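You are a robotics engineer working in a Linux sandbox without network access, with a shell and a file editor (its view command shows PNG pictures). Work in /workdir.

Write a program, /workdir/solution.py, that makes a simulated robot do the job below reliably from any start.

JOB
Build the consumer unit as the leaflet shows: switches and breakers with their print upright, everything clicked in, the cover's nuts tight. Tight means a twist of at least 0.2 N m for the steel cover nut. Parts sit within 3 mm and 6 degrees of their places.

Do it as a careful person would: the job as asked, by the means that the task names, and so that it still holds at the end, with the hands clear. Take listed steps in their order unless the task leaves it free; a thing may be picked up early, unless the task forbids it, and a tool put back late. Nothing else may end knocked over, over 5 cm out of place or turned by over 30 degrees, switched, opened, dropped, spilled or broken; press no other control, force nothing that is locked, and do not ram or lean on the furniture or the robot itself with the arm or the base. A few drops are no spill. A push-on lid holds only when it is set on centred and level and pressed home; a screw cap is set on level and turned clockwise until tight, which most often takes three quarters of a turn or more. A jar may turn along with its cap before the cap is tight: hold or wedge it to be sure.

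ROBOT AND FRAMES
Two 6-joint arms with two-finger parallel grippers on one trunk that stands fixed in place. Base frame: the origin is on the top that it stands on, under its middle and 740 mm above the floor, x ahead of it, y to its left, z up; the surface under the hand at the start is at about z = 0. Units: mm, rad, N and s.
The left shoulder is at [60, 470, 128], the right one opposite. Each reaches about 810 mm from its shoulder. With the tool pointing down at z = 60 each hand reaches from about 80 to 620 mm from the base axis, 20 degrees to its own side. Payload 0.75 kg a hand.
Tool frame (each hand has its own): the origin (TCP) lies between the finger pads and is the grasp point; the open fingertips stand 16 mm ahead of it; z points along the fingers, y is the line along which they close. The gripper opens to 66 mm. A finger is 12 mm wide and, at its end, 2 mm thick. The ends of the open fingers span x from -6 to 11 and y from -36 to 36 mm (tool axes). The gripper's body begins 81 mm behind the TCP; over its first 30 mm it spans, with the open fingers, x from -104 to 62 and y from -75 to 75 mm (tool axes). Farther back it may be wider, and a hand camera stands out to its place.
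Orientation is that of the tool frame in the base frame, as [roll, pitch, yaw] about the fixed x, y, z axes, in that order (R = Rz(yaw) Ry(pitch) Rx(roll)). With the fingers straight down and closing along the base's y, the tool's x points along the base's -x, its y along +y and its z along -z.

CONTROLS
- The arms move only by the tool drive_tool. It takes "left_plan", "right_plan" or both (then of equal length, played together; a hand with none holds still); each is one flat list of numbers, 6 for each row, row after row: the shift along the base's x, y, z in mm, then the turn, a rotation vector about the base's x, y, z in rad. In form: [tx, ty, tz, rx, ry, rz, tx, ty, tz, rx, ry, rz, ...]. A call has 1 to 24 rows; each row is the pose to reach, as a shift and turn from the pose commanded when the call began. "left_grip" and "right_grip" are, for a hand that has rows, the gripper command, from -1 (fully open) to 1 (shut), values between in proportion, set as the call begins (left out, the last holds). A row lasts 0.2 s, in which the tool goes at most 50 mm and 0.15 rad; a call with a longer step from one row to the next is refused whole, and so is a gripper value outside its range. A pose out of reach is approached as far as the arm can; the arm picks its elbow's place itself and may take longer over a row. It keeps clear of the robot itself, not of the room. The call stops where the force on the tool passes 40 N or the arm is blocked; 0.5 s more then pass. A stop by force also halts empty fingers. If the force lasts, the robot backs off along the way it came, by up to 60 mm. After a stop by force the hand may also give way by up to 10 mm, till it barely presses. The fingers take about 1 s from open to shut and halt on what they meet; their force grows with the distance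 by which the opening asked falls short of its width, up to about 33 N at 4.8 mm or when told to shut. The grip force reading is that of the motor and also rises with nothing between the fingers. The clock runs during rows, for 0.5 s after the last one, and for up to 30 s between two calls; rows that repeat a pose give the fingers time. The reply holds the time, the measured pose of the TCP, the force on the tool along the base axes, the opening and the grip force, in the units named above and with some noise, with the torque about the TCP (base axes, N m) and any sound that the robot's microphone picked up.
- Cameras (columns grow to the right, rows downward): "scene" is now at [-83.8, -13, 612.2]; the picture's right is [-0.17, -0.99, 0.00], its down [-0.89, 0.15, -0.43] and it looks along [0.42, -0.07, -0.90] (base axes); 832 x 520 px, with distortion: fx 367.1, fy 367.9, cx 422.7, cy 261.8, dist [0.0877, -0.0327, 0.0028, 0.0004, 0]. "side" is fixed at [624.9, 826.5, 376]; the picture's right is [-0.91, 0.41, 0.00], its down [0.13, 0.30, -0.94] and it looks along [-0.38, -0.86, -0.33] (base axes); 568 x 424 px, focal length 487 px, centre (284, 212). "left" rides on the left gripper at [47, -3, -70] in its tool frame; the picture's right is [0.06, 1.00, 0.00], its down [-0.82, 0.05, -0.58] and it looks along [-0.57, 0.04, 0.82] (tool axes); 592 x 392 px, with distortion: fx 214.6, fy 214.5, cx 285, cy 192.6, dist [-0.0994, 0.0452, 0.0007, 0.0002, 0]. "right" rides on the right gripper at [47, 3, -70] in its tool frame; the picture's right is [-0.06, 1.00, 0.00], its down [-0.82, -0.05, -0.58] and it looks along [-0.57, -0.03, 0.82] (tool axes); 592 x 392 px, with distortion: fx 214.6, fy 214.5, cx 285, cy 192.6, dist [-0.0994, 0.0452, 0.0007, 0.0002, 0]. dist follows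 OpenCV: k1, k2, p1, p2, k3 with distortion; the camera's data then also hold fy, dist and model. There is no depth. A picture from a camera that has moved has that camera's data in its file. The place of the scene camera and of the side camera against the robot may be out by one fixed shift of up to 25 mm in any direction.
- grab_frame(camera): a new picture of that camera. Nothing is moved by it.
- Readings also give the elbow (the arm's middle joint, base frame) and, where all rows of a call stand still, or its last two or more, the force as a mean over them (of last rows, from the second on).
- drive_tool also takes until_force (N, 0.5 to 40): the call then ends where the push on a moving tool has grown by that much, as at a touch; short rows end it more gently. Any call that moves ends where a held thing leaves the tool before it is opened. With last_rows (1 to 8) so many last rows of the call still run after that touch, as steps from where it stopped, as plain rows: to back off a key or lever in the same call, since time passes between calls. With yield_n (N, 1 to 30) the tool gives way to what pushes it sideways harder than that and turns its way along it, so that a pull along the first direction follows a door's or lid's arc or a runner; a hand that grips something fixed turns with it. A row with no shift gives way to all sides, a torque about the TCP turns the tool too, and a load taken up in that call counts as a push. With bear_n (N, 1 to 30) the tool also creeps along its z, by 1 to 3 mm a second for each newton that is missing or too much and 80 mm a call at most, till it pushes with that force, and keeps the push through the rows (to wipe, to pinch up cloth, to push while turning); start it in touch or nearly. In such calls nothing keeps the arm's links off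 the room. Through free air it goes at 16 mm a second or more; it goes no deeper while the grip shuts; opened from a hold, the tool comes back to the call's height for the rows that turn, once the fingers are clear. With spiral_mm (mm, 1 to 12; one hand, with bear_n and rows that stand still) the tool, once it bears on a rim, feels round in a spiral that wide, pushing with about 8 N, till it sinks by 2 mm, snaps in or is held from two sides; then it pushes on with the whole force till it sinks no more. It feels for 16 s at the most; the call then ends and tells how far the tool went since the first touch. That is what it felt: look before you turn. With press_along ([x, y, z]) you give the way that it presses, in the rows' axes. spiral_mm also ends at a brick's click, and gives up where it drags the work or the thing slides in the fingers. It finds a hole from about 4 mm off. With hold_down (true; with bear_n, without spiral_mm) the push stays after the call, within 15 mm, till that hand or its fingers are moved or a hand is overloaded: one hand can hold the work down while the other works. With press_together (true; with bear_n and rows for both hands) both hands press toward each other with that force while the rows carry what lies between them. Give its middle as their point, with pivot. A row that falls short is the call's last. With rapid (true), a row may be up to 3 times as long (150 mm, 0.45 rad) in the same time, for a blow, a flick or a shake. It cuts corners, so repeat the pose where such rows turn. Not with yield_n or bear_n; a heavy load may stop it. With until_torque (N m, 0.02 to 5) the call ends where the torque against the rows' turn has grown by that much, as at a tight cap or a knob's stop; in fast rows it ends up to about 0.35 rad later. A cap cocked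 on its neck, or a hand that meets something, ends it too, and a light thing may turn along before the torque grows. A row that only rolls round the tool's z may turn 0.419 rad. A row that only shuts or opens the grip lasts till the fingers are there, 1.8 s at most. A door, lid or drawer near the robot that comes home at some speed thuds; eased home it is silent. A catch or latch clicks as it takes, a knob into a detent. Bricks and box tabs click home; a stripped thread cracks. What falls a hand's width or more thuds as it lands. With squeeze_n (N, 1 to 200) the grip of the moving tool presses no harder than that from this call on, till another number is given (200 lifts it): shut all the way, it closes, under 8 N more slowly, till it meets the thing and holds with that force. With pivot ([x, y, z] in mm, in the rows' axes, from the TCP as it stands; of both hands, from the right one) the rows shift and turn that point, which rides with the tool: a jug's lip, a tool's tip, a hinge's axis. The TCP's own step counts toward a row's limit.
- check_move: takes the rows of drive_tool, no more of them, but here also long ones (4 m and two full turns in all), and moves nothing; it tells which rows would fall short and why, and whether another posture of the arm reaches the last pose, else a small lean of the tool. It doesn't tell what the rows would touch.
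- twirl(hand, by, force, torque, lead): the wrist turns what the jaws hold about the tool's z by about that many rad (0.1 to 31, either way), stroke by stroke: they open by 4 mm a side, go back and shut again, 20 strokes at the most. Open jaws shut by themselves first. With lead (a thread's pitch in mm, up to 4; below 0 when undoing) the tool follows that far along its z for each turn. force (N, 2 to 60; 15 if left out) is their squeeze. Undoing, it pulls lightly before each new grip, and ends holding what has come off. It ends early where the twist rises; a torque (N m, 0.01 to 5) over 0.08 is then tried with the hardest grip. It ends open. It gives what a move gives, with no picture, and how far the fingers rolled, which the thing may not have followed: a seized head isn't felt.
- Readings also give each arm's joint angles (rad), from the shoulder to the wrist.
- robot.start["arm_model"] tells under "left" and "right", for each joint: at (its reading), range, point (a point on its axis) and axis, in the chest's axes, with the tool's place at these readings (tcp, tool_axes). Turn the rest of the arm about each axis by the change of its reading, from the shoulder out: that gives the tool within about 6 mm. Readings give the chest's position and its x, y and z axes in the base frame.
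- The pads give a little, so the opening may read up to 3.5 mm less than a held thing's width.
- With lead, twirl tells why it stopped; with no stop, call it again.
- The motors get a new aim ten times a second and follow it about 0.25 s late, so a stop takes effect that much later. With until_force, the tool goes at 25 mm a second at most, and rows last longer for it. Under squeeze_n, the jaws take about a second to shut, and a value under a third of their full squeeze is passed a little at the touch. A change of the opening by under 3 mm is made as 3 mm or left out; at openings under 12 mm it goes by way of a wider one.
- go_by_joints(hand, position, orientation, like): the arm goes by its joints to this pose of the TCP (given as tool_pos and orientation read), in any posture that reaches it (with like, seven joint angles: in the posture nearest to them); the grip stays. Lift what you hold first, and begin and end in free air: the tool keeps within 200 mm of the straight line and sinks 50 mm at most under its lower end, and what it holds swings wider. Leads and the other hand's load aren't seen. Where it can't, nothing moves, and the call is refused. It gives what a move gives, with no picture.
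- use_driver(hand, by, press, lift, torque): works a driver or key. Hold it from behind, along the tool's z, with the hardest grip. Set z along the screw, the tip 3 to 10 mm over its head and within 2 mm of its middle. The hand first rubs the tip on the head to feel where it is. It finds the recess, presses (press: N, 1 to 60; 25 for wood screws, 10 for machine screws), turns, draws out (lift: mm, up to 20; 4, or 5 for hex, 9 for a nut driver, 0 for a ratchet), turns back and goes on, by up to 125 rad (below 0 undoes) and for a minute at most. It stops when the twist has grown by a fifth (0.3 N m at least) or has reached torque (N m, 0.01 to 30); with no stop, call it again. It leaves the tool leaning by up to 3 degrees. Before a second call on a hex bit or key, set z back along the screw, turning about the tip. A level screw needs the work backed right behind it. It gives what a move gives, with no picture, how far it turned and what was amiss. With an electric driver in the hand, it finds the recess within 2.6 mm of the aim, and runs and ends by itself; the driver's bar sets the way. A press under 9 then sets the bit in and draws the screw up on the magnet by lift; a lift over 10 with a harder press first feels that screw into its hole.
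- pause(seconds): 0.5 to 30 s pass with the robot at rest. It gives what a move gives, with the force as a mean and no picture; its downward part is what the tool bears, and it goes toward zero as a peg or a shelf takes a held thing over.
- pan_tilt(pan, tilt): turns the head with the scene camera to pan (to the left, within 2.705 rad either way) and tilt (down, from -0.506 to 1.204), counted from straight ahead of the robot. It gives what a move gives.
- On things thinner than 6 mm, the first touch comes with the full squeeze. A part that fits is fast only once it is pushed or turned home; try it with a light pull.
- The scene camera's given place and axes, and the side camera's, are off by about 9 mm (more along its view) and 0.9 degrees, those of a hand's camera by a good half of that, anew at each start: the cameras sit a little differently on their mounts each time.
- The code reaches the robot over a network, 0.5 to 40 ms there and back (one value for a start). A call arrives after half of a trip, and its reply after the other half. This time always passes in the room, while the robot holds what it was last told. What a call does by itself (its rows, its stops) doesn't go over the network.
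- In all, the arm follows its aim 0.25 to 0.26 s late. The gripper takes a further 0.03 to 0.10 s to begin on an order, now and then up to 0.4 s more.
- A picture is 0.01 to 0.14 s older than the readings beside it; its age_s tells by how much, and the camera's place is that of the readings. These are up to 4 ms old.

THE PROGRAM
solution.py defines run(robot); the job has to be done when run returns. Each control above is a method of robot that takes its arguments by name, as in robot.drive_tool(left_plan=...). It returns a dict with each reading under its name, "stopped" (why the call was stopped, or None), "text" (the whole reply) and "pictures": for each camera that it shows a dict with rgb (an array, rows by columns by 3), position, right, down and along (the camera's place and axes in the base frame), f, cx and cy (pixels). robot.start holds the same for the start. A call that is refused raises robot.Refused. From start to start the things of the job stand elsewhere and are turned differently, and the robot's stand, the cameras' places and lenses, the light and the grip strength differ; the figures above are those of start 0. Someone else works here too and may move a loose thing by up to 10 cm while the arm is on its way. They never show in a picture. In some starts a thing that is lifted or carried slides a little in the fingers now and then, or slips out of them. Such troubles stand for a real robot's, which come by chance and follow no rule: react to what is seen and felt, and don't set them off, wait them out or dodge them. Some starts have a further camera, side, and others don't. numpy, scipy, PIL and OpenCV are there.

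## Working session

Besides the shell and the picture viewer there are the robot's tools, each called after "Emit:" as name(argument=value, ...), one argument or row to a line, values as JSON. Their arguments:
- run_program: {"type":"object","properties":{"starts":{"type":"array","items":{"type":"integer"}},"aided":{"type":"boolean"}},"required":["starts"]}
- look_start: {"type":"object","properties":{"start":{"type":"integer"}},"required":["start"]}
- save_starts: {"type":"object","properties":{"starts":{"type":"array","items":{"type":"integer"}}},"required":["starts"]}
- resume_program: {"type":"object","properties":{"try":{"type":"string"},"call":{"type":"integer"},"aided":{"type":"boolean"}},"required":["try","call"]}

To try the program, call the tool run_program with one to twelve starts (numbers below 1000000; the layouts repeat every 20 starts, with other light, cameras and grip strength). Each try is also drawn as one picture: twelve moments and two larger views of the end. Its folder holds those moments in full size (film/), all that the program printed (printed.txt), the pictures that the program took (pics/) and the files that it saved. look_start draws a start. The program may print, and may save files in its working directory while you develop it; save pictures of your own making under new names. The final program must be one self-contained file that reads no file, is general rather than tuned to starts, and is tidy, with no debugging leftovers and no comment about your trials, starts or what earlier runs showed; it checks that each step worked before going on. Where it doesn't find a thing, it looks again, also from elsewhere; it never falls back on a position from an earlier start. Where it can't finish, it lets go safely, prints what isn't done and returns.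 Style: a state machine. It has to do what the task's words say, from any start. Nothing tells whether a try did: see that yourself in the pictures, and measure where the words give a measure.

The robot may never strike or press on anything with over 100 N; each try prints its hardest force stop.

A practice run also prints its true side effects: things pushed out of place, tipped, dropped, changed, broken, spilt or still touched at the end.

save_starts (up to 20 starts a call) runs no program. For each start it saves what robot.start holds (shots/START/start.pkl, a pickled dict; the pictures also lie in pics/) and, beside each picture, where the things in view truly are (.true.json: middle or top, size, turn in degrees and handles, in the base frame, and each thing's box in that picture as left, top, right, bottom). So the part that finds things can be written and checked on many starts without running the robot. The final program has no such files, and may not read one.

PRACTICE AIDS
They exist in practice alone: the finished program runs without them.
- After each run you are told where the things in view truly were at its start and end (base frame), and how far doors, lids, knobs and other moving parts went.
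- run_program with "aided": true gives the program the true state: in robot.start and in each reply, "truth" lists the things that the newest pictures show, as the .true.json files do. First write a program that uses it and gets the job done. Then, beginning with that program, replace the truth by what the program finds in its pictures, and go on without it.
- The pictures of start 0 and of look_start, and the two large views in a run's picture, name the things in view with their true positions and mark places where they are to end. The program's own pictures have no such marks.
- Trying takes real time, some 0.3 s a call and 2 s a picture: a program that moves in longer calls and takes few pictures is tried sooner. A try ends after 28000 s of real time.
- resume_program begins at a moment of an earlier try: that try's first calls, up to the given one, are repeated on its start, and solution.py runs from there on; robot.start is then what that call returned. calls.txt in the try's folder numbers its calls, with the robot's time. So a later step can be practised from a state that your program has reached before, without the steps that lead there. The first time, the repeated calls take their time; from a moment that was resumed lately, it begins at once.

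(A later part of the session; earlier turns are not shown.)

```bash
cd /workdir; cat src/h_plan.py src/e_belief.py src/c3_kinds.py
```

```text
# ---------------------------------------------------------------- planning the grips

# Corners of the hand that come nearest to the ground, and where the hands meet to pass a part over.
HAND_CORNERS = np.vstack([corners for corners, _ in HAND_BODY])
MEETING_POINTS = np.array([(290, 0, 170), (230, 0, 200), (330, 0, 230)])
Move = collections.namedtuple('Move', 'action arm grip station taker', defaults=[None])


def strain(side, tools, floor):
    """What poses of the tool cost the arm, with no regard to things in the way; infinite if it can't take them."""
    cost = np.full(tools.shape[:-2], np.inf)
    lowest = (tools[..., 2, :3] @ HAND_CORNERS.T).min(-1) + tools[..., 2, 3]
    likely = (tools[..., 2, 2] < 0.1) & (lowest > floor)
    q = joints_for(side, tools[likely])
    tilt, room = np.arccos(np.clip(-tools[likely][:, 2, 2], -1, 1)), leeway(q)
    cost[likely] = np.where(room > 0, 1 + 0.5 * tilt ** 2 + 5 * np.maximum(0, 1.1 - q[:, 2]) ** 2
                            + 8 * np.maximum(0, 0.25 - room) ** 2 + 2 * (tilt > 1.1) * (lowest[likely] < 70), np.inf)
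    return cost


def reach_in(kind, tool):
    """How far the fingertips of a grip reach past the part's nearest edge between them."""
    points = apply(inverse(tool), kind.beads)
    return TIP[2] - points[np.abs(points[:, 0] - TIP[0]) < 16, 2].min()


def free_spots(scene, room, kind):
    """Flat and roomy spots, to the left, in the middle and to the right, where a part can be set down."""
    spots = np.mgrid[130:420:15, -360:361:15].reshape(2, -1).T
    around = turns(np.arange(12) * pi / 6, 2)[:, :2, 0] * (0.85 * kind.shape.radius + 6)
    spots = spots[np.ptp(scene.ground(spots[:, None] + around), axis=1) == 0]
    beads = np.pad(spots, ((0, 0), (0, 1)), constant_values=20)[:, None] + 0.0
    gaps = Room(lambda points: -np.inf, room.obstacles).clearance(beads, np.array([kind.shape.radius + 25]))
    spots, gaps = spots[gaps > -15], gaps[gaps > -15]
    return [spots[(norm(spots - aim, axis=1) - 2.5 * gaps).argmin()]
            for aim in ((210, 0), (250, 190), (250, -190)) if len(spots)]


class Planner:
    """Finds the cheapest chain of picks, set-downs and hand-overs that brings a part to a seat, or to any free spot.

    Its graph joins holds (an arm with a grip) to the poses at which they can take or leave the part,
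    and these to places, which gather the poses that look the same: the goal, where the part is now, and
    others. Edges are checked for collisions only once they lie on the cheapest path; least is the gap
    that they must leave. After setbacks, chance has a say in the costs, so that other ways are tried.
    A part that stays is only gripped where it is, and not lifted.
    """

    def __init__(self, scene, arms, thing, seat, least, setbacks, stays):
        self.arms, self.kind, self.room, self.stays = arms, thing.kind, Room.of(scene, thing), stays
        self.seats, self.least, self.checked = seat is not None, least, {}
        kind, holder = thing.kind, next((arm for arm in arms if arm.held is thing), None)
        self.grips = list(kind.grips) + ([holder.actual_grip()] if holder else [])
        self.spare = np.array([9] * len(kind.grips) + [3] * bool(holder))
        self.holds = list(itertools.product(arms, self.grips))
        usable = np.array([not holder or grip is not self.grips[-1] or arm is holder for arm, grip in self.holds])
        places = [(0, scene.base.pose @ seat)] if self.seats else []
        places += [] if holder else [(1, self.levelled(thing))]
        stances = itertools.product([] if stays else free_spots(scene, self.room, kind), kind.stable)
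        places += [((i + 2) * self.seats, kind.resting(R, spot, scene.ground(spot))) for i, (spot, R) in enumerate(stances)]
        self.place = np.repeat([number for number, _ in places], len(kind.same))
        self.poses = np.array([T @ same for _, T in places for same in kind.same]).reshape(-1, 4, 4)
        self.goal = len(self.holds) + len(self.poses)
        self.start = (arms.index(holder) + 1) * len(self.grips) - 1 if holder else self.goal + 1

        cost = self.strains(self.poses, scene.ground(self.poses[:, :3, 3]))
        cost[~usable] = np.inf
        if self.seats:
            cost[:, self.place == 0] += [[self.seating(grip, same) for same in kind.same] for _, grip in self.holds]
        hold, at = np.nonzero(np.isfinite(cost))
        weight = cost[hold, at]
        for i in np.flatnonzero((self.place[at] == 1) | (hold == self.start)):
            arm, grip = self.holds[hold[i]]
            weight[i] += 0.1 * norm(joints_for(arm.side, self.poses[at[i]] @ grip.tool) - arm.q)
        edges = [(hold, len(self.holds) + at, weight)] + ([self.hand_overs(usable)] if kind in BARS else [])
        rows, columns, weights = map(np.concatenate, zip(*edges))
        weights += np.random.default_rng(setbacks).random(len(weights)) * min(setbacks, 3) * 0.6
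        self.graph = csr_matrix((np.append(weights, np.full(len(self.poses), 0.01)), (
            np.append(rows, np.arange(len(self.holds), self.goal)), np.append(columns, self.goal + self.place))),
            shape=(self.goal + len(places) + 2,) * 2)

    def seating(self, grip, same):
        """What a grip costs at the seat; for a module more if it leans over the others or hides its side from the camera."""
        if self.kind not in MODULES:
            return grip.seating
        tool = same @ grip.tool
        aside = abs((tool @ self.arms[0].camera.local)[0, 3]) - self.kind.shape.high[0]
        return grip.seating * (4 if tool[0, 2] > 0 else 1) + 2 * max(0.0, 1 - aside / 27)

    @staticmethod
    def levelled(thing):
        """A thing's pose; a round one is turned about its axis till its y is level."""
        T = thing.pose
        return T @ pose(rot_z(math.atan2(T[2, 1], T[2, 0]))) if thing.kind.round else T

    def strains(self, poses, ground):
        tools = poses @ np.array([grip.tool for grip in self.grips])[:, None]
        return np.vstack([strain(arm.side, tools, ground + self.spare[:, None]) for arm in self.arms])

    def hand_overs(self, usable):
        """The edges between holds of the two arms that can meet in the air, each at an own part of the bar."""
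        self.meetings = np.array([pose(R, MEETING_POINTS[i % 3]) for i, R in enumerate(
            Rotation.random(450, np.random.default_rng(3)).as_matrix())])
        self.meeting_cost = self.strains(self.meetings, 70)
        self.meeting_cost[~usable] = np.inf
        left, right = np.split(self.meeting_cost, 2)
        along = np.array([apply(grip.tool, TIP)[0] for grip in self.grips])
        cost = np.where(np.abs(along[:, None] - along) > 20, (left[:, None] + right).min(2), np.inf)
        a, b = np.nonzero(np.isfinite(cost))
        return a, b + len(self.grips), cost[a, b] + 0.5

    def check(self, a, b):
        """The stations that an edge stands for, and what they add to its cost."""
        arm, grip = self.holds[a]
        if b >= len(self.holds):
            at = b - len(self.holds)
            least = self.least - 2 * (self.stays or self.seats and self.place[at] == 0)
            station = Station(self.room, arm.side, self.kind, self.poses[at], grip, least, not self.stays)
            return {a: station}, station.cost
        for i in np.argsort(self.meeting_cost[a] + self.meeting_cost[b])[:3]:
            stations = {}
            for own, other in ((a, b), (b, a)):
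                (arm, grip), (partner, its_grip) = self.holds[own], self.holds[other]
                posture = Posture(partner.side, joints_for(partner.side, self.meetings[i] @ its_grip.tool))
                stations[own] = Station(self.room.with_arm(posture, its_grip.width), arm.side, self.kind,
                                        self.meetings[i], grip, 4.0, lifts=False)
            if np.isfinite(cost := stations[a].cost + stations[b].cost):
                return stations, cost
        return None, np.inf

    def chain(self):
        """The nodes of the cheapest path that is free of collisions, or None."""
        for _ in range(400):
            cost, before = dijkstra(self.graph, directed=False, indices=self.goal, return_predecessors=True)
            if cost[self.start] > 100:
                return None
            nodes = [self.start]
            while nodes[-1] != self.goal:
                nodes.append(before[nodes[-1]])
            fresh = [edge for edge in map(tuple, map(sorted, itertools.pairwise(nodes)))
                     if edge[0] < len(self.holds) and edge not in self.checked]
            if not fresh:
                return nodes
            for edge in fresh:
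                self.checked[edge], extra = self.check(*edge)
                self.graph[edge] += min(extra, 1000)
                if np.isinf(extra):
                    break
            else:
                if len(self.checked) > 40:
                    return nodes
        return None

    def next_move(self):
        nodes = self.chain()
        if nodes is None:
            return None
        if self.start >= len(self.holds):
            hold, action = nodes[2], 'pick'
            return Move(action, *self.holds[hold], self.checked[hold, nodes[1]][hold])
        stations = self.checked[tuple(sorted(nodes[:2]))]
        if nodes[1] < len(self.holds):
            return Move('hand_over', *self.holds[self.start], stations[self.start],
                        Move('pick', *self.holds[nodes[1]], stations[nodes[1]]))
        action = 'seat' if self.seats and self.place[nodes[1] - len(self.holds)] == 0 else 'set_down'
        return Move(action, *self.holds[self.start], stations[self.start])


# ---------------------------------------------------------------- what is believed about the poses

class Belief:
    """A Kalman filter over the errors of everything that is only estimated."""

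    def __init__(self):
        self.covariance, self.owners = np.zeros((0, 0)), []

    def enrol(self, owner, size):
        owner.belief, owner.slots = self, slice(len(self.covariance), len(self.covariance) + size)
        self.covariance = np.pad(self.covariance, (0, size))
        self.owners.append(owner)

    def fade(self, owner, kept, added):
        """Keeps a share of an owner's error and adds a new one with the given covariance."""
        self.covariance[owner.slots] *= kept
        self.covariance[:, owner.slots] *= kept
        self.covariance[owner.slots, owner.slots] += added

    def update(self, slopes, information, pull):
        across = self.covariance @ slopes.T
        gain = across @ np.linalg.inv(np.eye(len(slopes)) + information @ slopes @ across)
        self.covariance -= gain @ information @ across.T
        self.covariance = (self.covariance + self.covariance.T) / 2
        step = gain @ pull
        for owner in self.owners:
            owner.correct(step[owner.slots])


def lever(arm, R=np.eye(3)):
    """Carries a shift and turn, given in the axes R, over to a point at the end of an arm."""
    return np.block([[R, -skew(arm) @ R], [np.zeros((3, 3)), R]])


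class Frame:
    """Something with an estimated pose against its parent, or against the robot's base."""

    def __init__(self, belief, local, doubt, parent=None):
        belief.enrol(self, 6)
        self.put(local, doubt, parent)

    def put(self, local, doubt, parent=None):
        self.local, self.parent = local, parent
        self.belief.fade(self, 0, doubt)

    def loosen(self, doubt):
        self.belief.fade(self, 1, doubt)

    def correct(self, step):
        self.local = nudged(self.local, step)

    @property
    def pose(self):
        return self.parent.pose @ self.local if self.parent else self.local

    def slopes(self, point):
        """How a point that rides on this frame shifts and turns with each of the belief's errors."""
        slopes = self.parent.slopes(point) if self.parent else np.zeros((6, len(self.belief.covariance)))
        slopes[:, self.slots] += lever(point - self.pose[:3, 3], self.parent.pose[:3, :3] if self.parent else np.eye(3))
        return slopes


class Linkage:
    """An arm whose joints truly stand off their readings, by a fixed amount and with their load."""

    def __init__(self, belief, side):
        belief.enrol(self, 12)
        belief.fade(self, 0, np.diag(np.array([12, 8, 12, 45, 30, 40, 0, 1, 2, 15, 15, 0]) / 1000) ** 2)
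        self.side, self.errors = side, np.zeros(12)
        self.read(LOWEST)

    def read(self, q):
        self.q, self.loads = q, Posture(self.side, q).loads()
        self.correct(0)

    def correct(self, step):
        self.errors += step
        self.posture = Posture(self.side, self.q + self.offsets(self.loads))
        self.pose = self.posture.tool

    def offsets(self, loads):
        return self.errors[:6] + self.errors[6:] * loads

    def slopes(self, point):
        slopes, jacobian = np.zeros((6, len(self.belief.covariance))), self.posture.jacobian(point)
        slopes[:, self.slots] = np.hstack([jacobian, jacobian * self.loads])
        return slopes


class Thing(Frame):
    """Something that lies loose, is held by a hand's tool or sits in the base.

    vantages are where it was inspected from; misses counts the looks and grasps in a row that didn't find it.
    """

    def __init__(self, belief, kind, local, doubt):
        super().__init__(belief, local, doubt)
        self.kind, self.vantages, self.misses = kind, [], 0

    @property
    def middle(self):
        return apply(self.pose, self.kind.shape.middle)

    def untold(self, eye):
        """How far a camera at that place is from having a view that tells what the thing is and which way round."""
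        facing = unit(eye - self.middle) @ self.pose[:3, 2]
        return max(0.0, 0.55 - (abs(facing) if self.kind is NUT else facing)) * bool(self.kind.flips or self.kind is BLANK)


X, Y, Z = np.eye(3)
Grip = collections.namedtuple('Grip', 'tool width seating')


def grips(point, closing, outward, leans, width, seats=False, rise=0, sink=0, tip=TIP):
    """Grips with the fingertips at a point, the hand leaning about the line that it closes along.

    A leaning hand holds the part farther out by up to rise, and reaches past the point by up to sink.
    """
    found = []
    for lean, flip in itertools.product(leans, SIDES):
        z, y = -rot(closing * radians(lean)) @ outward, flip * closing
        R = np.column_stack([np.cross(y, z), y, z])
        at = point + (outward * rise + z * sink) * abs(math.sin(radians(lean)))
        found.append(Grip(pose(R, at - R @ tip), width, (lean / 27) ** 2 if seats and abs(lean) <= 45 else np.inf))
    return found


def module_grips(poles):
    """Across the nose, which seats it; across its height and across its width, to move it."""
    found = grips((0, 0, 50.5), Y, Z, range(-90, 91, 15), 44.8, True, 7)
    for x, y in itertools.product(SIDES, SIDES):
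        found += grips((0, 33 * y, 22), Z, x * X, (-30, 0, 30), 44)
    for lean in range(0, 360, 45):
        outward = rot_x(radians(lean)) @ Z
        found += grips(np.array([0, 0, 28]) + 11 * outward, X, outward, [0], 18 * poles - 0.7)
    return found


def bar_grips(height, hold):
    """Across the middle, which seats it; across one end, to hand it over."""
    return grips((0, 0, hold), Y, Z, range(-45, 46, 15), 12, True, 1.5) \
        + grips((29, 0, 7), Y, Z, range(30, 181, 30), 12) + grips((-29, 0, 7), Y, Z, range(-180, -29, 30), 12) \
        + [grip for s in SIDES
           for grip in grips((28 * s, 0, height / 2), Z, X * s, (-90, -75, -60, -45, 45, 60, 75, 90), height)]


# How a part goes in: the heights over its seat at which it meets what guides it and at which it is surely
# inside that, how well it has to be lined up, how far along the rail it is aimed off, and whether it clicks.
Entry = collections.namedtuple('Entry', 'meets inside tolerance aside clicks', defaults=[0, True])


class Kind:
    """What the parts of one sort share: their shape, how they lie, and how they are held.

    ups and rare_ups are the directions that point up as they lie. Half turns about the axes in halves leave
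    them the same, and about those in flips nearly so, which is best told by looking at their tops.
    """

    def __init__(self, name, shape, ups, rare_ups=(), halves=(), flips=(), round_=False, grips=(), entry=None):
        self.name, self.shape, self.round, self.entry = name, shape, round_, entry
        self.grips = [grip for grip in grips if self.clears(grip)]
        self.halves = [np.eye(3)] + [rot(axis * pi) for axis in halves]
        self.same = np.array([self.turned(R) for half in self.halves
                              for R in turns(np.arange(24 if round_ else 1) * pi / 12, 2) @ half])
        self.flips = [self.turned(rot(axis * pi)) for axis in flips]
        self.blocks = blocks_of(shape.solids)
        self.beads = thinned(shape.edge[shape.sharp], 2 + shape.radius / 12)
        stances = []
        for i, up in enumerate([*ups, *rare_ups]):
            rest = rot_between(up, UP) if up[2] >= 0 else rot_x(pi)
            period = next(n for n in (1, 15, 30) if self.turn_between(rot_z(n * pi / 15) @ rest, rest) < 0.01)
            stances += [(rot_z(n * pi / 15) @ rest, i >= len(ups)) for n in range(period)]
        self.stances, self.rare = map(np.array, zip(*stances))
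        self.stable = self.stances[~self.rare | (np.abs(self.stances[:, 2, 0]) > 0.9)]
        self.heights = self.stances[:, 2] @ shape.middle - (self.stances[:, 2] @ shape.hull.T).min(1)

    def clears(self, grip):
        """Whether the fingers, a little open, are clear of the part."""
        beads = hand_beads(round(grip.width + 4))
        return (self.shape.distance(apply(grip.tool, beads[:, :3])) - beads[:, 3]).min() > 0

    def stance_of(self, T):
        """The number of a stance that has the same side up as a pose."""
        return (self.stances[:, 2] @ T[2, :3]).argmax()

    def turned(self, R):
        return pose(R, self.shape.middle - R @ self.shape.middle)

    def turn_between(self, A, B):
        """The least turn that makes two orientations look the same."""
        if self.round:
            return min(math.acos(np.clip(A[:, 2] @ B @ half[:, 2], -1, 1)) for half in self.halves)
        return min(math.acos(np.clip((np.sum(A * (B @ half)) - 1) / 2, -1, 1)) for half in self.halves)

    def resting(self, R, middle, ground):
        """The pose with this orientation that has its middle over a point and touches the ground."""
        return pose(R, (*(middle[:2] - (R @ self.shape.middle)[:2]), ground - (self.shape.hull @ R[2]).min()))


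def unit_of(parts):
    """The base with the parts that have been built into it."""
    solids = base_solids() + [(apply(part.local, corners), paint) for part in parts for corners, paint in part.kind.shape.solids]
    return Kind('base', Shape(solids, lines=[((x, -16, 23.9), (x, 16, 23.9)) for x in range(-81, 82, 18)]), [Z])


def module(name, colour, poles):
    lying = [X, -X]
    return Kind(name, Shape(module_solids(colour, poles), 1.0), [Z] + lying * (poles - 1), lying * (2 - poles) + [Y, -Y],
                flips=[Z], grips=module_grips(poles), entry=Entry(5, 4, sizes((1.2, 1.2, 2), 1.3), -0.5))


def terminal_bar(name, colour):
    return Kind(name, Shape(bar_solids(colour), 0.8), [Z, Y], [-Z], [Z], grips=bar_grips(25, 9),
                entry=Entry(7.3, 6, sizes((0.9, 0.9, 2), (2.5, 1.3, 1.1))))


BENCH, BASE = Kind('bench', Shape(bench_solids(), 3.0), [Z]), unit_of([])
COVER = Kind('cover', Shape(cover_solids(), 1.5), [Z], halves=[Z], grips=grips((0, -52, 56), Y, Z, range(-45, 46, 15), 12, True, 4),
             entry=Entry(23, 10, sizes((0.7, 0.7, 2), (1, 0.7, 0.35)), clicks=False))
GROMMET = Kind('grommet', Shape(grommet_solids(), 0.6), [Z, X], [-Z, unit(X + Z)], flips=[X], round_=True,
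               grips=grips((0, 0, 11), Y, Z, range(0, 181, 10), 28, True, 1.5, 2.5),
               entry=Entry(6, 4.5, sizes((0.8, 0.8, 2), (2, 2, 180))))
NUT = Kind('nut', Shape(nut_solids(), 0.6), [Z], [X, -Z], flips=[X], round_=True,
           grips=grips((0, 0, 9.5), Y, Z, [0], 26, True, tip=TIP * Z)
           + grips((0, 0, 9), Y, Z, (20, 40, 50, 70, 90, 110, 130, 140, 160, 180), 26, False, 1, 2),
           entry=Entry(18.5, 13, sizes((0.7, 0.7, 2), (1.5, 1.5, 180)), clicks=False))
BUSBAR = Kind('busbar', Shape(busbar_solids(), 0.8), [Z], [Y, -Z], [Z], [X], grips=bar_grips(14, 6),
              entry=Entry(7.3, 6, sizes((0.8, 0.8, 2), (2.5, 1, 0.7)), clicks=False))
EARTH_BAR, NEUTRAL_BAR = terminal_bar('earth bar', 'green'), terminal_bar('neutral bar', 'blue')
MAIN_SWITCH, TRIP_SWITCH = module('main switch', 'red', 2), module('trip switch', 'black', 2)
YELLOW, BLUE, GREEN = (module(f'{colour} breaker', colour, 1) for colour in ('yellow', 'blue', 'green'))
BLANK = Kind('blanking module', Shape(module_solids(None, 1), 1.0), [Z, X], [Y, -Z], [Z], grips=module_grips(1),
             entry=Entry(21, 4, sizes((0.9, 1.2, 2), 1.1), 1.0))
BARS = (BUSBAR, EARTH_BAR, NEUTRAL_BAR)
MODULES = (MAIN_SWITCH, TRIP_SWITCH, YELLOW, BLUE, GREEN, BLANK)
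# Kinds that are searched for together, and those that differ by the colour of their levers alone.
FAMILIES = ((COVER,), MODULES, (BUSBAR,), (EARTH_BAR,), (NEUTRAL_BAR,), (GROMMET, NUT))
FAMILY = {kind: family for family in FAMILIES for kind in family}
TWINS = {kind: twins for twins in (MODULES[:2], MODULES[2:5]) for kind in twins}

# The leaflet's steps: a kind of part, and its seat in the base.
STEPS = [(kind, pose(None, seat)) for kind, seat in (
    *((GROMMET, (*hole, FLOOR + 0.1)) for hole in HOLES),
    *((kind, (*seat[:2], FLOOR)) for kind, seat in zip(BARS, BAR_SEATS.values())),
    *((kind, (x, 0, 19)) for kind, x in ((MAIN_SWITCH, -81), (TRIP_SWITCH, -45), (YELLOW, -18), (YELLOW, 0), (BLUE, 18),
                                         (BLUE, 36), (GREEN, 54), (GREEN, 72), (BLANK, 90))),
    (COVER, (0, 0, 15.3)),
    *((NUT, (*stud, 66.3)) for stud in STUDS))]
```

```bash
cd /workdir; cat src/f_view.py
```

```text
# ---------------------------------------------------------------- looking

TABLE = np.array([(30, -540), (670, 540)])
FEET = [(np.zeros(2), 68), *((shoulder[:2], 120) for shoulder in SHOULDERS.values())]
NUDGE = spread((5, 5, 0), (0, 0, 3))


def on_table(points):
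    """Whether points lie over the table, and off the feet of the camera's post and of the arms."""
    flat = points[..., :2]
    off_feet = np.all([norm(flat - foot, axis=-1) > radius for foot, radius in FEET], 0)
    return ((flat > TABLE[0]) & (flat < TABLE[1])).all(-1) & off_feet


class Camera(Frame):
    def __init__(self, belief, name, local, doubt, parent=None):
        super().__init__(belief, local, doubt, parent)
        self.name, self.gains = name, np.ones(3)

    def balance(self, colours):
        """Sets the gains so that the bright, nearly grey ones among these colours come out grey."""
        for width in (0.22, 0.1):
            red, blue, bright = tints(colours)
            pale = (np.hypot(red, blue) < width) & (bright > 110) & (bright < 235)
            if pale.sum() > 20:
                grey = colours[pale & (bright > 0.7 * np.percentile(bright[pale], 90))]
                change = np.median(grey[:, 1:2] / grey, axis=0)
                self.gains, colours = self.gains * change, colours * change


class Scene:
    """The things that are known, the ground under them, and the steps that are left."""

    def __init__(self):
        self.belief, self.steps = Belief(), list(STEPS)
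        self.bench, self.base, self.parts, self.built = None, None, [], []

    @property
    def things(self):
        return [self.base] * bool(self.base) + self.parts

    def missing(self, kind):
        """How many more parts of a kind the steps call for than are known and not in doubt."""
        return sum(step[0] is kind for step in self.steps) - sum(part.kind is kind and part.misses < 2 for part in self.parts)

    def build_in(self, part):
        """Ticks a step off, and makes its part one with the base."""
        part.put(self.steps.pop(0)[1], spread(1, 1), self.base)
        self.parts.remove(part)
        self.built.append(part)
        self.base.kind = unit_of(self.built)

    def reopen(self, part):
        """Makes a built-in part one of its own again, and its step the next."""
        self.steps.insert(0, (part.kind, part.local))
        self.built.remove(part)
        self.parts.append(part)
        self.base.kind = unit_of(self.built)

    def ground(self, points, margin=0):
        points = np.asarray(points, float)[..., :2]
        if not self.bench:
            return np.zeros(points.shape[:-1])
        local = (points - self.bench.pose[:2, 3]) @ self.bench.pose[:2, :2]
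        return MAT_TOP * ((local > BENCH.shape.low[:2] - margin) & (local < BENCH.shape.high[:2] + margin)).all(-1)

    def over_base(self, kind, T):
        """Whether a part at a pose reaches in over the base's rim."""
        if not kind.entry:
            return False
        local = apply(inverse(self.base.pose) @ T, kind.beads)
        return (np.abs(local[:, :2]) < BASE.shape.high[:2] - 6).all(1).any()

    def taken(self, kind, T):
        """Whether a part at a pose would be where one of its family is built in."""
        middle = apply(T, kind.shape.middle)
        return any(kind in FAMILY[part.kind] and norm(part.middle - middle) < 11 for part in self.built)

    def laid(self, kind, R, middle, shift, turn):
        """Where a thing comes to rest over a point, and the doubt about that, which is more on the mat's edge."""
        T = kind.resting(R, middle, 0)
        hull = apply(T, kind.shape.hull)
        feet = hull[hull[:, 2] < MAT_TOP - 1]
        under = self.ground(feet + 4 * unit(feet - feet.mean(0)))
        if np.ptp(under) == 0:
            tilt = min(0.4, 17 / kind.shape.radius)
            return shifted(T, UP * under[0]), spread((shift, shift, 0.35), (tilt, tilt, turn))
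        tilt = min(12, 450 / np.ptp(feet[:, :2], axis=0).min())
        return shifted(T, UP * (under.mean() + self.ground(middle)) / 2), spread((shift, shift, 4), (tilt, tilt, turn))

    def blindness(self, part, eye):
        """How poor the view of a part is from a place: hidden, untelling, or the same as an earlier one."""
        points = apply(part.pose, part.kind.shape.face[:20]) - eye
        others = [(thing.kind.shape, shifted(thing.pose, -eye)) for thing in self.things if thing is not part]
        hidden = (cast(others, unit(points))[0] < norm(points, axis=1)).mean()
        return 4 * hidden + 8 * part.untold(eye) + 2 * sum(norm(eye - vantage) < 70 for vantage in part.vantages)

    def settle(self, part):
        """Corrects the belief by the fact that a loose part touches the ground and doesn't sink into it."""
        if not part.kind.entry or part.parent or self.over_base(part.kind, part.pose):
            return
        for _ in range(3):
            points = apply(part.pose, part.kind.beads)
            least, most = (points[:, 2] - self.ground(points, margin) for margin in (2.5, -2.5))
            gaps = least if least.min() > 0 else most
            if least.min() > 1.5 or most.min() < -1:
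                self.belief.update(part.slopes(points[gaps.argmin()])[2:3], np.eye(1), -gaps.min(keepdims=True))


class Sighting:
    """A kind of part, fitted to a picture from a guess at its pose, and how well it suits the picture.

    If its kind is in doubt, its twins are tried too, and a nut has to show its hole.
    """

    def __init__(self, view, kind, guess, doubt, others, in_doubt=False, tries=1):
        eye, picture, fits = view.camera.pose, view.picture, []
        into = lever(np.zeros(3), eye[:3, :3].T)
        for seed in range(tries):
            fits.append(Fit(picture, kind.shape, inverse(eye) @ guess, into @ doubt @ into.T + spread(0.2, 0.1), others, seed))
            if fits[-1].match > 0.88 or not fits[-1].searched:
                break
        fit = max(fits, key=lambda fit: fit.match)
        if in_doubt and kind in TWINS:
            kind = max(TWINS[kind], key=lambda twin: Surface(picture, twin.shape, fit.pose, others, 66.1).evidence)
        self.picture, self.kind, self.fit, self.pose = picture, kind, fit, eye @ fit.pose
        self.surface = Surface(picture, kind.shape, fit.pose, others)
        if in_doubt and kind is NUT:
            fit.match *= min(1.0, self.ring(0, 4) / 0.8)
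        spare = fit.match - (0.8 if kind is NUT else 0.7)
        self.good = spare > 0 and self.surface.match + min(spare, 0.1) > 0.6 and fit.support > 10 \
            and not view.scene.taken(kind, self.pose)
        self.merit = self.surface.evidence + 8 * (fit.hits - 0.6) @ (fit.outline.length * fit.outline.weight)
        self.merit *= 0.8 if kind.rare[kind.stance_of(self.pose)] else 1
        if kind.round:
            self.merit *= fit.match ** (5 if kind is NUT else 1) / mottling(picture, kind.shape, fit.pose)

    def rank(self):
        """Its merit against the same part the other way round: a grommet's shading tells, and a nut's hub if it should show."""
        if self.kind is GROMMET:
            return (misfit(self.picture, self.kind.shape, self.fit.pose) + 1e-3) ** -2
        return self.merit * (5 * self.ring(6, 8) ** 2 if self.kind is NUT and inverse(self.fit.pose)[2, 3] < 0 else 1)

    def ring(self, inner, outer):
        """The share of a round part's edges between two radii that show."""
        radii = norm(self.fit.outline.points[:, :2], axis=1)
        hits = self.fit.hits[(radii > inner) & (radii < outer)]
        return hits.sum() / (len(hits) + 0.12)


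class Guesses:
    """A kind's stances over spots on the ground, scored by how much of the free picture they explain."""

    def __init__(self, view, kind, spots, pitch, free, rare):
        shape, picture = kind.shape, view.picture
        self.picture, self.kind, self.into = picture, kind, inverse(view.camera.pose)
        turned = (self.into[:3, :3] @ kind.stances).transpose(1, 0, 2)
        paint, edges = shape.face_paint[:80], np.flatnonzero(shape.sharp & ~shape.drawn)
        self.area = np.float32(shape.face_area * np.bincount(shape.face_paint)[paint] / np.bincount(paint)[paint])
        materials, layer = np.unique(paint, return_inverse=True)
        self.worth = np.array([picture.evidence(material) for material in materials])
        self.layer = np.int32(layer * len(free))
        self.face, self.normal = (np.float32(turned @ v[:80].T) for v in (shape.face - shape.middle, shape.face_normal))
        edges = edges[np.argsort(shape.edge_lot[edges])[:110]]
        self.edge, self.run, self.left, self.right = (np.float32(turned @ v[edges].T) for v in (
            shape.edge - shape.middle, unit(shape.run), shape.left, shape.right))

        spots = np.column_stack([spots, view.scene.ground(spots)])
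        around = spots + np.vstack([np.eye(3)[:2], -np.eye(3)[:2], [0, 0, 0]])[:, None] * shape.radius / 3
        around = apply(self.into, around + UP * kind.heights.mean())
        at = picture.index(*picture.pixel(*around.T))
        likely = ((self.worth[np.bincount(layer).argmax(), at] > 0.3) & free[at]).any(1)
        distance = np.median(norm(around[:, likely], axis=2)) if likely.any() else 1000
        self.edges = picture.edges(int(np.clip(0.8 * pitch * picture.f / distance, 2, 12)))
        stances = np.flatnonzero(rare | ~kind.rare)
        self.stance = np.tile(stances, likely.sum())
        self.middle = np.repeat(spots[likely], len(stances), 0) + kind.heights[self.stance, None] * UP
        self.score = np.zeros(len(self.stance))
        for count, least in ((16, 0.1), (48, 0.3)):
            self.keep(self.by_colour(np.arange(len(self.score)), free, count)[1] > least)
        self.rescore(np.arange(len(self.score)), free)

    def keep(self, which):
        self.stance, self.middle, self.score = self.stance[which], self.middle[which], self.score[which]

    def batches(self, rows):
        """The guesses, some at a time: their stances, their middles and the directions from these to the camera."""
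        for i in range(0, len(rows), 500):
            middle = np.float32(apply(self.into, self.middle[rows[i:i + 500]]))
            yield slice(i, i + 500), self.stance[rows[i:i + 500]], middle.T[..., None], -unit(middle).T[..., None]

    def by_colour(self, rows, free, count=80):
        """The evidence of the faces, and that for each square mm of them."""
        score, whole = np.zeros((2, len(rows)))
        for part, stance, middle, sight in self.batches(rows):
            area = np.maximum((self.normal[:, stance, :count] * sight).sum(0), 0) * self.area[:count]
            at = self.picture.index(*self.picture.pixel(*(middle + self.face[:, stance, :count])))
            score[part] = (area * free.take(at) * self.worth.take(self.layer[:count] + at)).sum(1)
            whole[part] = area.sum(1)
        return score, score / (whole + 1)

    def by_edges(self, rows, free):
        """The share of the edges that show."""
        share = np.zeros(len(rows))
        for part, stance, middle, sight in self.batches(rows):
            left, right = ((normal[:, stance] * sight).sum(0) > 0 for normal in (self.left, self.right))
            points, run = middle + self.edge[:, stance], self.run[:, stance]
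            u, v = run[:2] - points[:2] * (run[2] / np.maximum(points[2], 1))
            at, length = self.picture.index(*self.picture.pixel(*points)), np.sqrt(u * u + v * v + 1e-6)
            weight = ((left != right) + np.float32(0.3) * (left & right)) * length
            hits = (self.edges[0].take(at) * (v * v - u * u) - self.edges[1].take(at) * 2 * u * v) / length ** 2
            share[part] = (np.where(free.take(at), np.maximum(hits, 0), 0.25) * weight).sum(1) / (weight.sum(1) + 1e-6)
        return share

    def rescore(self, rows, free):
        colour, density = self.by_colour(rows, free)
        self.score[rows] = 0
        rows, colour = rows[density > 0.3], colour[density > 0.3]
        self.score[rows] = colour * np.maximum(self.by_edges(rows, free) - 0.15, 0) ** 1.5
        self.keep(self.score > 0)

    def take(self, place, reach):
        """Takes the guesses near a place out, and yields the best of those that differ."""
        near = norm(self.middle[:, :2] - place[:2], axis=1) < reach
        rows, chosen = np.flatnonzero(near), []
        for row in rows[np.argsort(-self.score[rows])][:150]:
            R, middle = self.kind.stances[self.stance[row]], self.middle[row]
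            if all(norm(middle - at) > 0.7 * reach or self.kind.turn_between(R, other) > 0.45 for other, at in chosen):
                chosen.append((R, middle))
                yield self.score[row] * 0.93 ** len(chosen), self.kind, R, middle
        self.keep(~near)


class View:
    """One picture, and what it tells about the scene. robot lists the shapes of the arms with their poses."""

    def __init__(self, scene, camera, shot, robot):
        self.scene, self.camera, self.shot = scene, camera, shot
        self.picture = Picture(shot, camera.gains)
        self.robot = [(shape, inverse(camera.pose) @ T) for shape, T in robot]

    def placed(self, without=None):
        into = inverse(self.camera.pose)
        return self.robot + [(thing.kind.shape, into @ thing.pose) for thing in self.scene.things if thing is not without]

    def slopes(self, frame, point):
        return (frame.slopes(point) if frame else 0) - self.camera.slopes(point)

    def doubt(self, frame, point):
        slopes = self.slopes(frame, point)
        return slopes @ self.scene.belief.covariance @ slopes.T

    def sight(self, thing, slack=np.zeros((6, 6)), in_doubt=False):
        into = lever(np.zeros(3), thing.parent.pose[:3, :3]) if thing.parent else np.eye(6)
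        doubt = self.doubt(thing, thing.pose[:3, 3]) + into @ slack @ into.T
        return Sighting(self, thing.kind, thing.pose, doubt, self.placed(thing), in_doubt, 3)

    def take(self, thing, fit):
        """Lets a fit of a thing correct the belief."""
        eye, distance = self.camera.pose, norm(fit.pose[:3, 3])
        floor = spread(0.1 + 0.0006 * distance, 0.1 + 5 / fit.shape.radius)
        floor[:3, :3] += np.outer(fit.pose[:3, 3], fit.pose[:3, 3]) * (0.002 + 0.1 / fit.shape.radius) ** 2
        softer = np.linalg.inv(np.eye(6) + fit.information @ floor)
        pull = fit.pull + fit.information @ difference(fit.pose, inverse(eye) @ thing.pose)
        slopes = lever(np.zeros(3), eye[:3, :3].T) @ self.slopes(thing, thing.pose[:3, 3])
        self.scene.belief.update(slopes, softer @ fit.information, softer @ pull)

    def track(self, thing, slack=None):
        """Corrects the belief by a thing where it is expected, or shifted within a slack; tells whether it showed."""
        sighting = self.sight(thing)
        if slack is not None and not (sighting.good and sighting.fit.match > 0.85):
            wider = self.sight(thing, slack)
            if wider.good and (not sighting.good or wider.fit.match > sighting.fit.match + 0.04):
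                sighting = wider
                thing.loosen(slack)
        if sighting.good:
            self.take(thing, sighting.fit)
            self.scene.settle(thing)
        return sighting.good

    def best_way_round(self, sighting, thing):
        """A sighting of a thing, or a better one with the thing turned end for end."""
        rivals = [Sighting(self, sighting.kind, sighting.pose @ flip, spread(2.5, 3), self.placed(thing), True, 2)
                  for flip in sighting.kind.flips]
        return max([sighting, *rivals], key=lambda rival: (rival.good, rival.rank))

    def on_ground(self, pixels):
        """Where the rays through pixels meet the table; far off for those that don't."""
        rays, eye = self.picture.rays(pixels) @ self.camera.pose[:3, :3].T, self.camera.pose[:3, 3]
        return eye[:2] + rays[..., :2] * eye[2] / np.maximum(-rays[..., 2:], 1e-3)

    def over_table(self):
        """Every third pixel of those that show the table or what lies on it."""
        pixels = np.mgrid[:self.picture.width:3, :self.picture.height:3].reshape(2, -1).T
        return pixels[on_table(self.on_ground(pixels)) & self.picture.usable(pixels)]

    def find_bench(self):
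        picture, pixels = self.picture, self.over_table()
        blue = picture.suits([MATERIAL['mat']])[MATERIAL['mat']].reshape(picture.valid.shape) > 0.5
        pixels = pixels[cv2.erode(blue.astype(np.uint8), np.ones((5, 5))).take(picture.index(*pixels.T)) > 0]
        if len(pixels) < 200:
            return None
        middle, size, angle = cv2.minAreaRect(np.float32(self.on_ground(pixels)))
        R = rot_z((radians(angle) + pi / 2 * (size[0] < size[1])) % pi - pi)
        guess = pose(R, np.array([*middle, MAT_TOP]) - R[:, 1] * BENCH.shape.middle[1])
        sighting = Sighting(self, BENCH, guess, spread((15, 15, 1), (0.1, 0.1, 2)) + self.doubt(None, guess[:3, 3]), [])
        return sighting if sighting.fit.match > 0.55 else None

    def free(self, without):
        """The pixels that neither the robot nor a known thing covers."""
        placed = self.placed(without) + [(BENCH.shape, inverse(self.camera.pose) @ self.scene.bench.pose)]
        solids = [apply(T, corners) for shape, T in placed for corners, material in shape.solids
                  if material not in ('mat', 'wood')]
        return (self.picture.valid & ~self.picture.covered(solids, 1)).ravel()

    def find(self, kinds, centre, radius, without=None, rare=False, patience=4):
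        """Yields the best sighting at each place near a point where something unexplained looks like these kinds."""
        scene, size = self.scene, kinds[0].shape.radius
        pitch, reach = max(4.0, size / 11), 8 + 0.3 * size
        spots = np.mgrid[-radius:radius:pitch, -radius:radius:pitch].reshape(2, -1).T
        spots = spots[(norm(spots, axis=1) <= radius) & on_table(spots + centre[:2])] + centre[:2]
        free = self.free(without)
        lists = [Guesses(self, kind, spots, pitch, free, rare) for kind in kinds]
        while patience and any(len(guesses.score) for guesses in lists):
            first = max(lists, key=lambda guesses: guesses.score.max(initial=0))
            place = first.middle[first.score.argmax()]
            tries = sorted((guess for guesses in lists for guess in guesses.take(place, reach)), key=lambda t: -t[0])
            sightings, others = [], self.placed(without)
            for score, kind, R, middle in tries[:8]:
                if score > 0.3 * tries[0][0]:
                    guess, doubt = scene.laid(kind, R, middle, pitch, 8)
                    doubt += self.doubt(scene.bench, guess[:3, 3])
                    sightings.append(Sighting(self, kind, guess, doubt, others, in_doubt=True))
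            best = max(sightings, key=lambda sighting: sighting.merit)
            if not best.good:
                patience -= 1
                continue
            yield best
            free = self.free(without)
            for guesses in lists:
                guesses.rescore(np.flatnonzero(norm(guesses.middle - place, axis=1) < 170), free)

    def adopt(self, sighting, thing=None):
        """Makes a sighting a new loose thing, or the new state of a known one, and returns that."""
        scene, kind = self.scene, sighting.kind
        up = sighting.pose[:3, :3] @ kind.stances[kind.stance_of(sighting.pose), 2]
        local, doubt = scene.laid(kind, rot_between(up, UP) @ sighting.pose[:3, :3],
                                  apply(sighting.pose, kind.shape.middle), 50, 20)
        askew = max(0.0, math.acos(min(up[2], 1)) - radians(3))
        doubt += spread((0, 0, askew * kind.shape.radius), math.degrees(askew))
        if scene.over_base(kind, sighting.pose):
            local, doubt = sighting.pose, spread(10, 10)
        thing = thing or Thing(scene.belief, kind, local, doubt)
        thing.kind = kind
        thing.put(local, doubt)
        self.take(thing, sighting.fit)
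        scene.settle(thing)
        return thing

    def find_again(self, thing, radius):
        """Looks afresh at what lies near a thing's place, and tells whether it is there."""
        kinds = FAMILY.get(thing.kind, [thing.kind])
        sightings = [self.sight(thing, in_doubt=True),
                     *itertools.islice(self.find(kinds, thing.middle, radius, thing, True, 2), 1)]
        best = self.best_way_round(max(sightings, key=lambda sighting: (sighting.good, sighting.merit)), thing)
        return best.good and bool(self.adopt(best, thing))

    def surface(self, thing):
        return Surface(self.picture, thing.kind.shape, inverse(self.camera.pose) @ thing.pose, self.placed(thing))

    def follow_up(self, thing):
        """Tracks a loose thing whose place is in plain view; looks round for it if it has gone, and at last forgets it."""
        if self.surface(thing).share > 0.5:
            thing.misses = 0 if self.track(thing, NUDGE) or self.find_again(thing, 130) else thing.misses + 1
            if thing.misses > 2 and thing in self.scene.parts:
                self.scene.parts.remove(thing)

    def take_stock(self, centre, radius, rare):
        """Adopts the missing parts that show near a point."""
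        for family in FAMILIES:
            found = self.find(family, centre, radius, rare=rare)
            while max(map(self.scene.missing, family)) > 0 and (sighting := next(found, None)):
                self.scene.parts.append(self.adopt(sighting))
```

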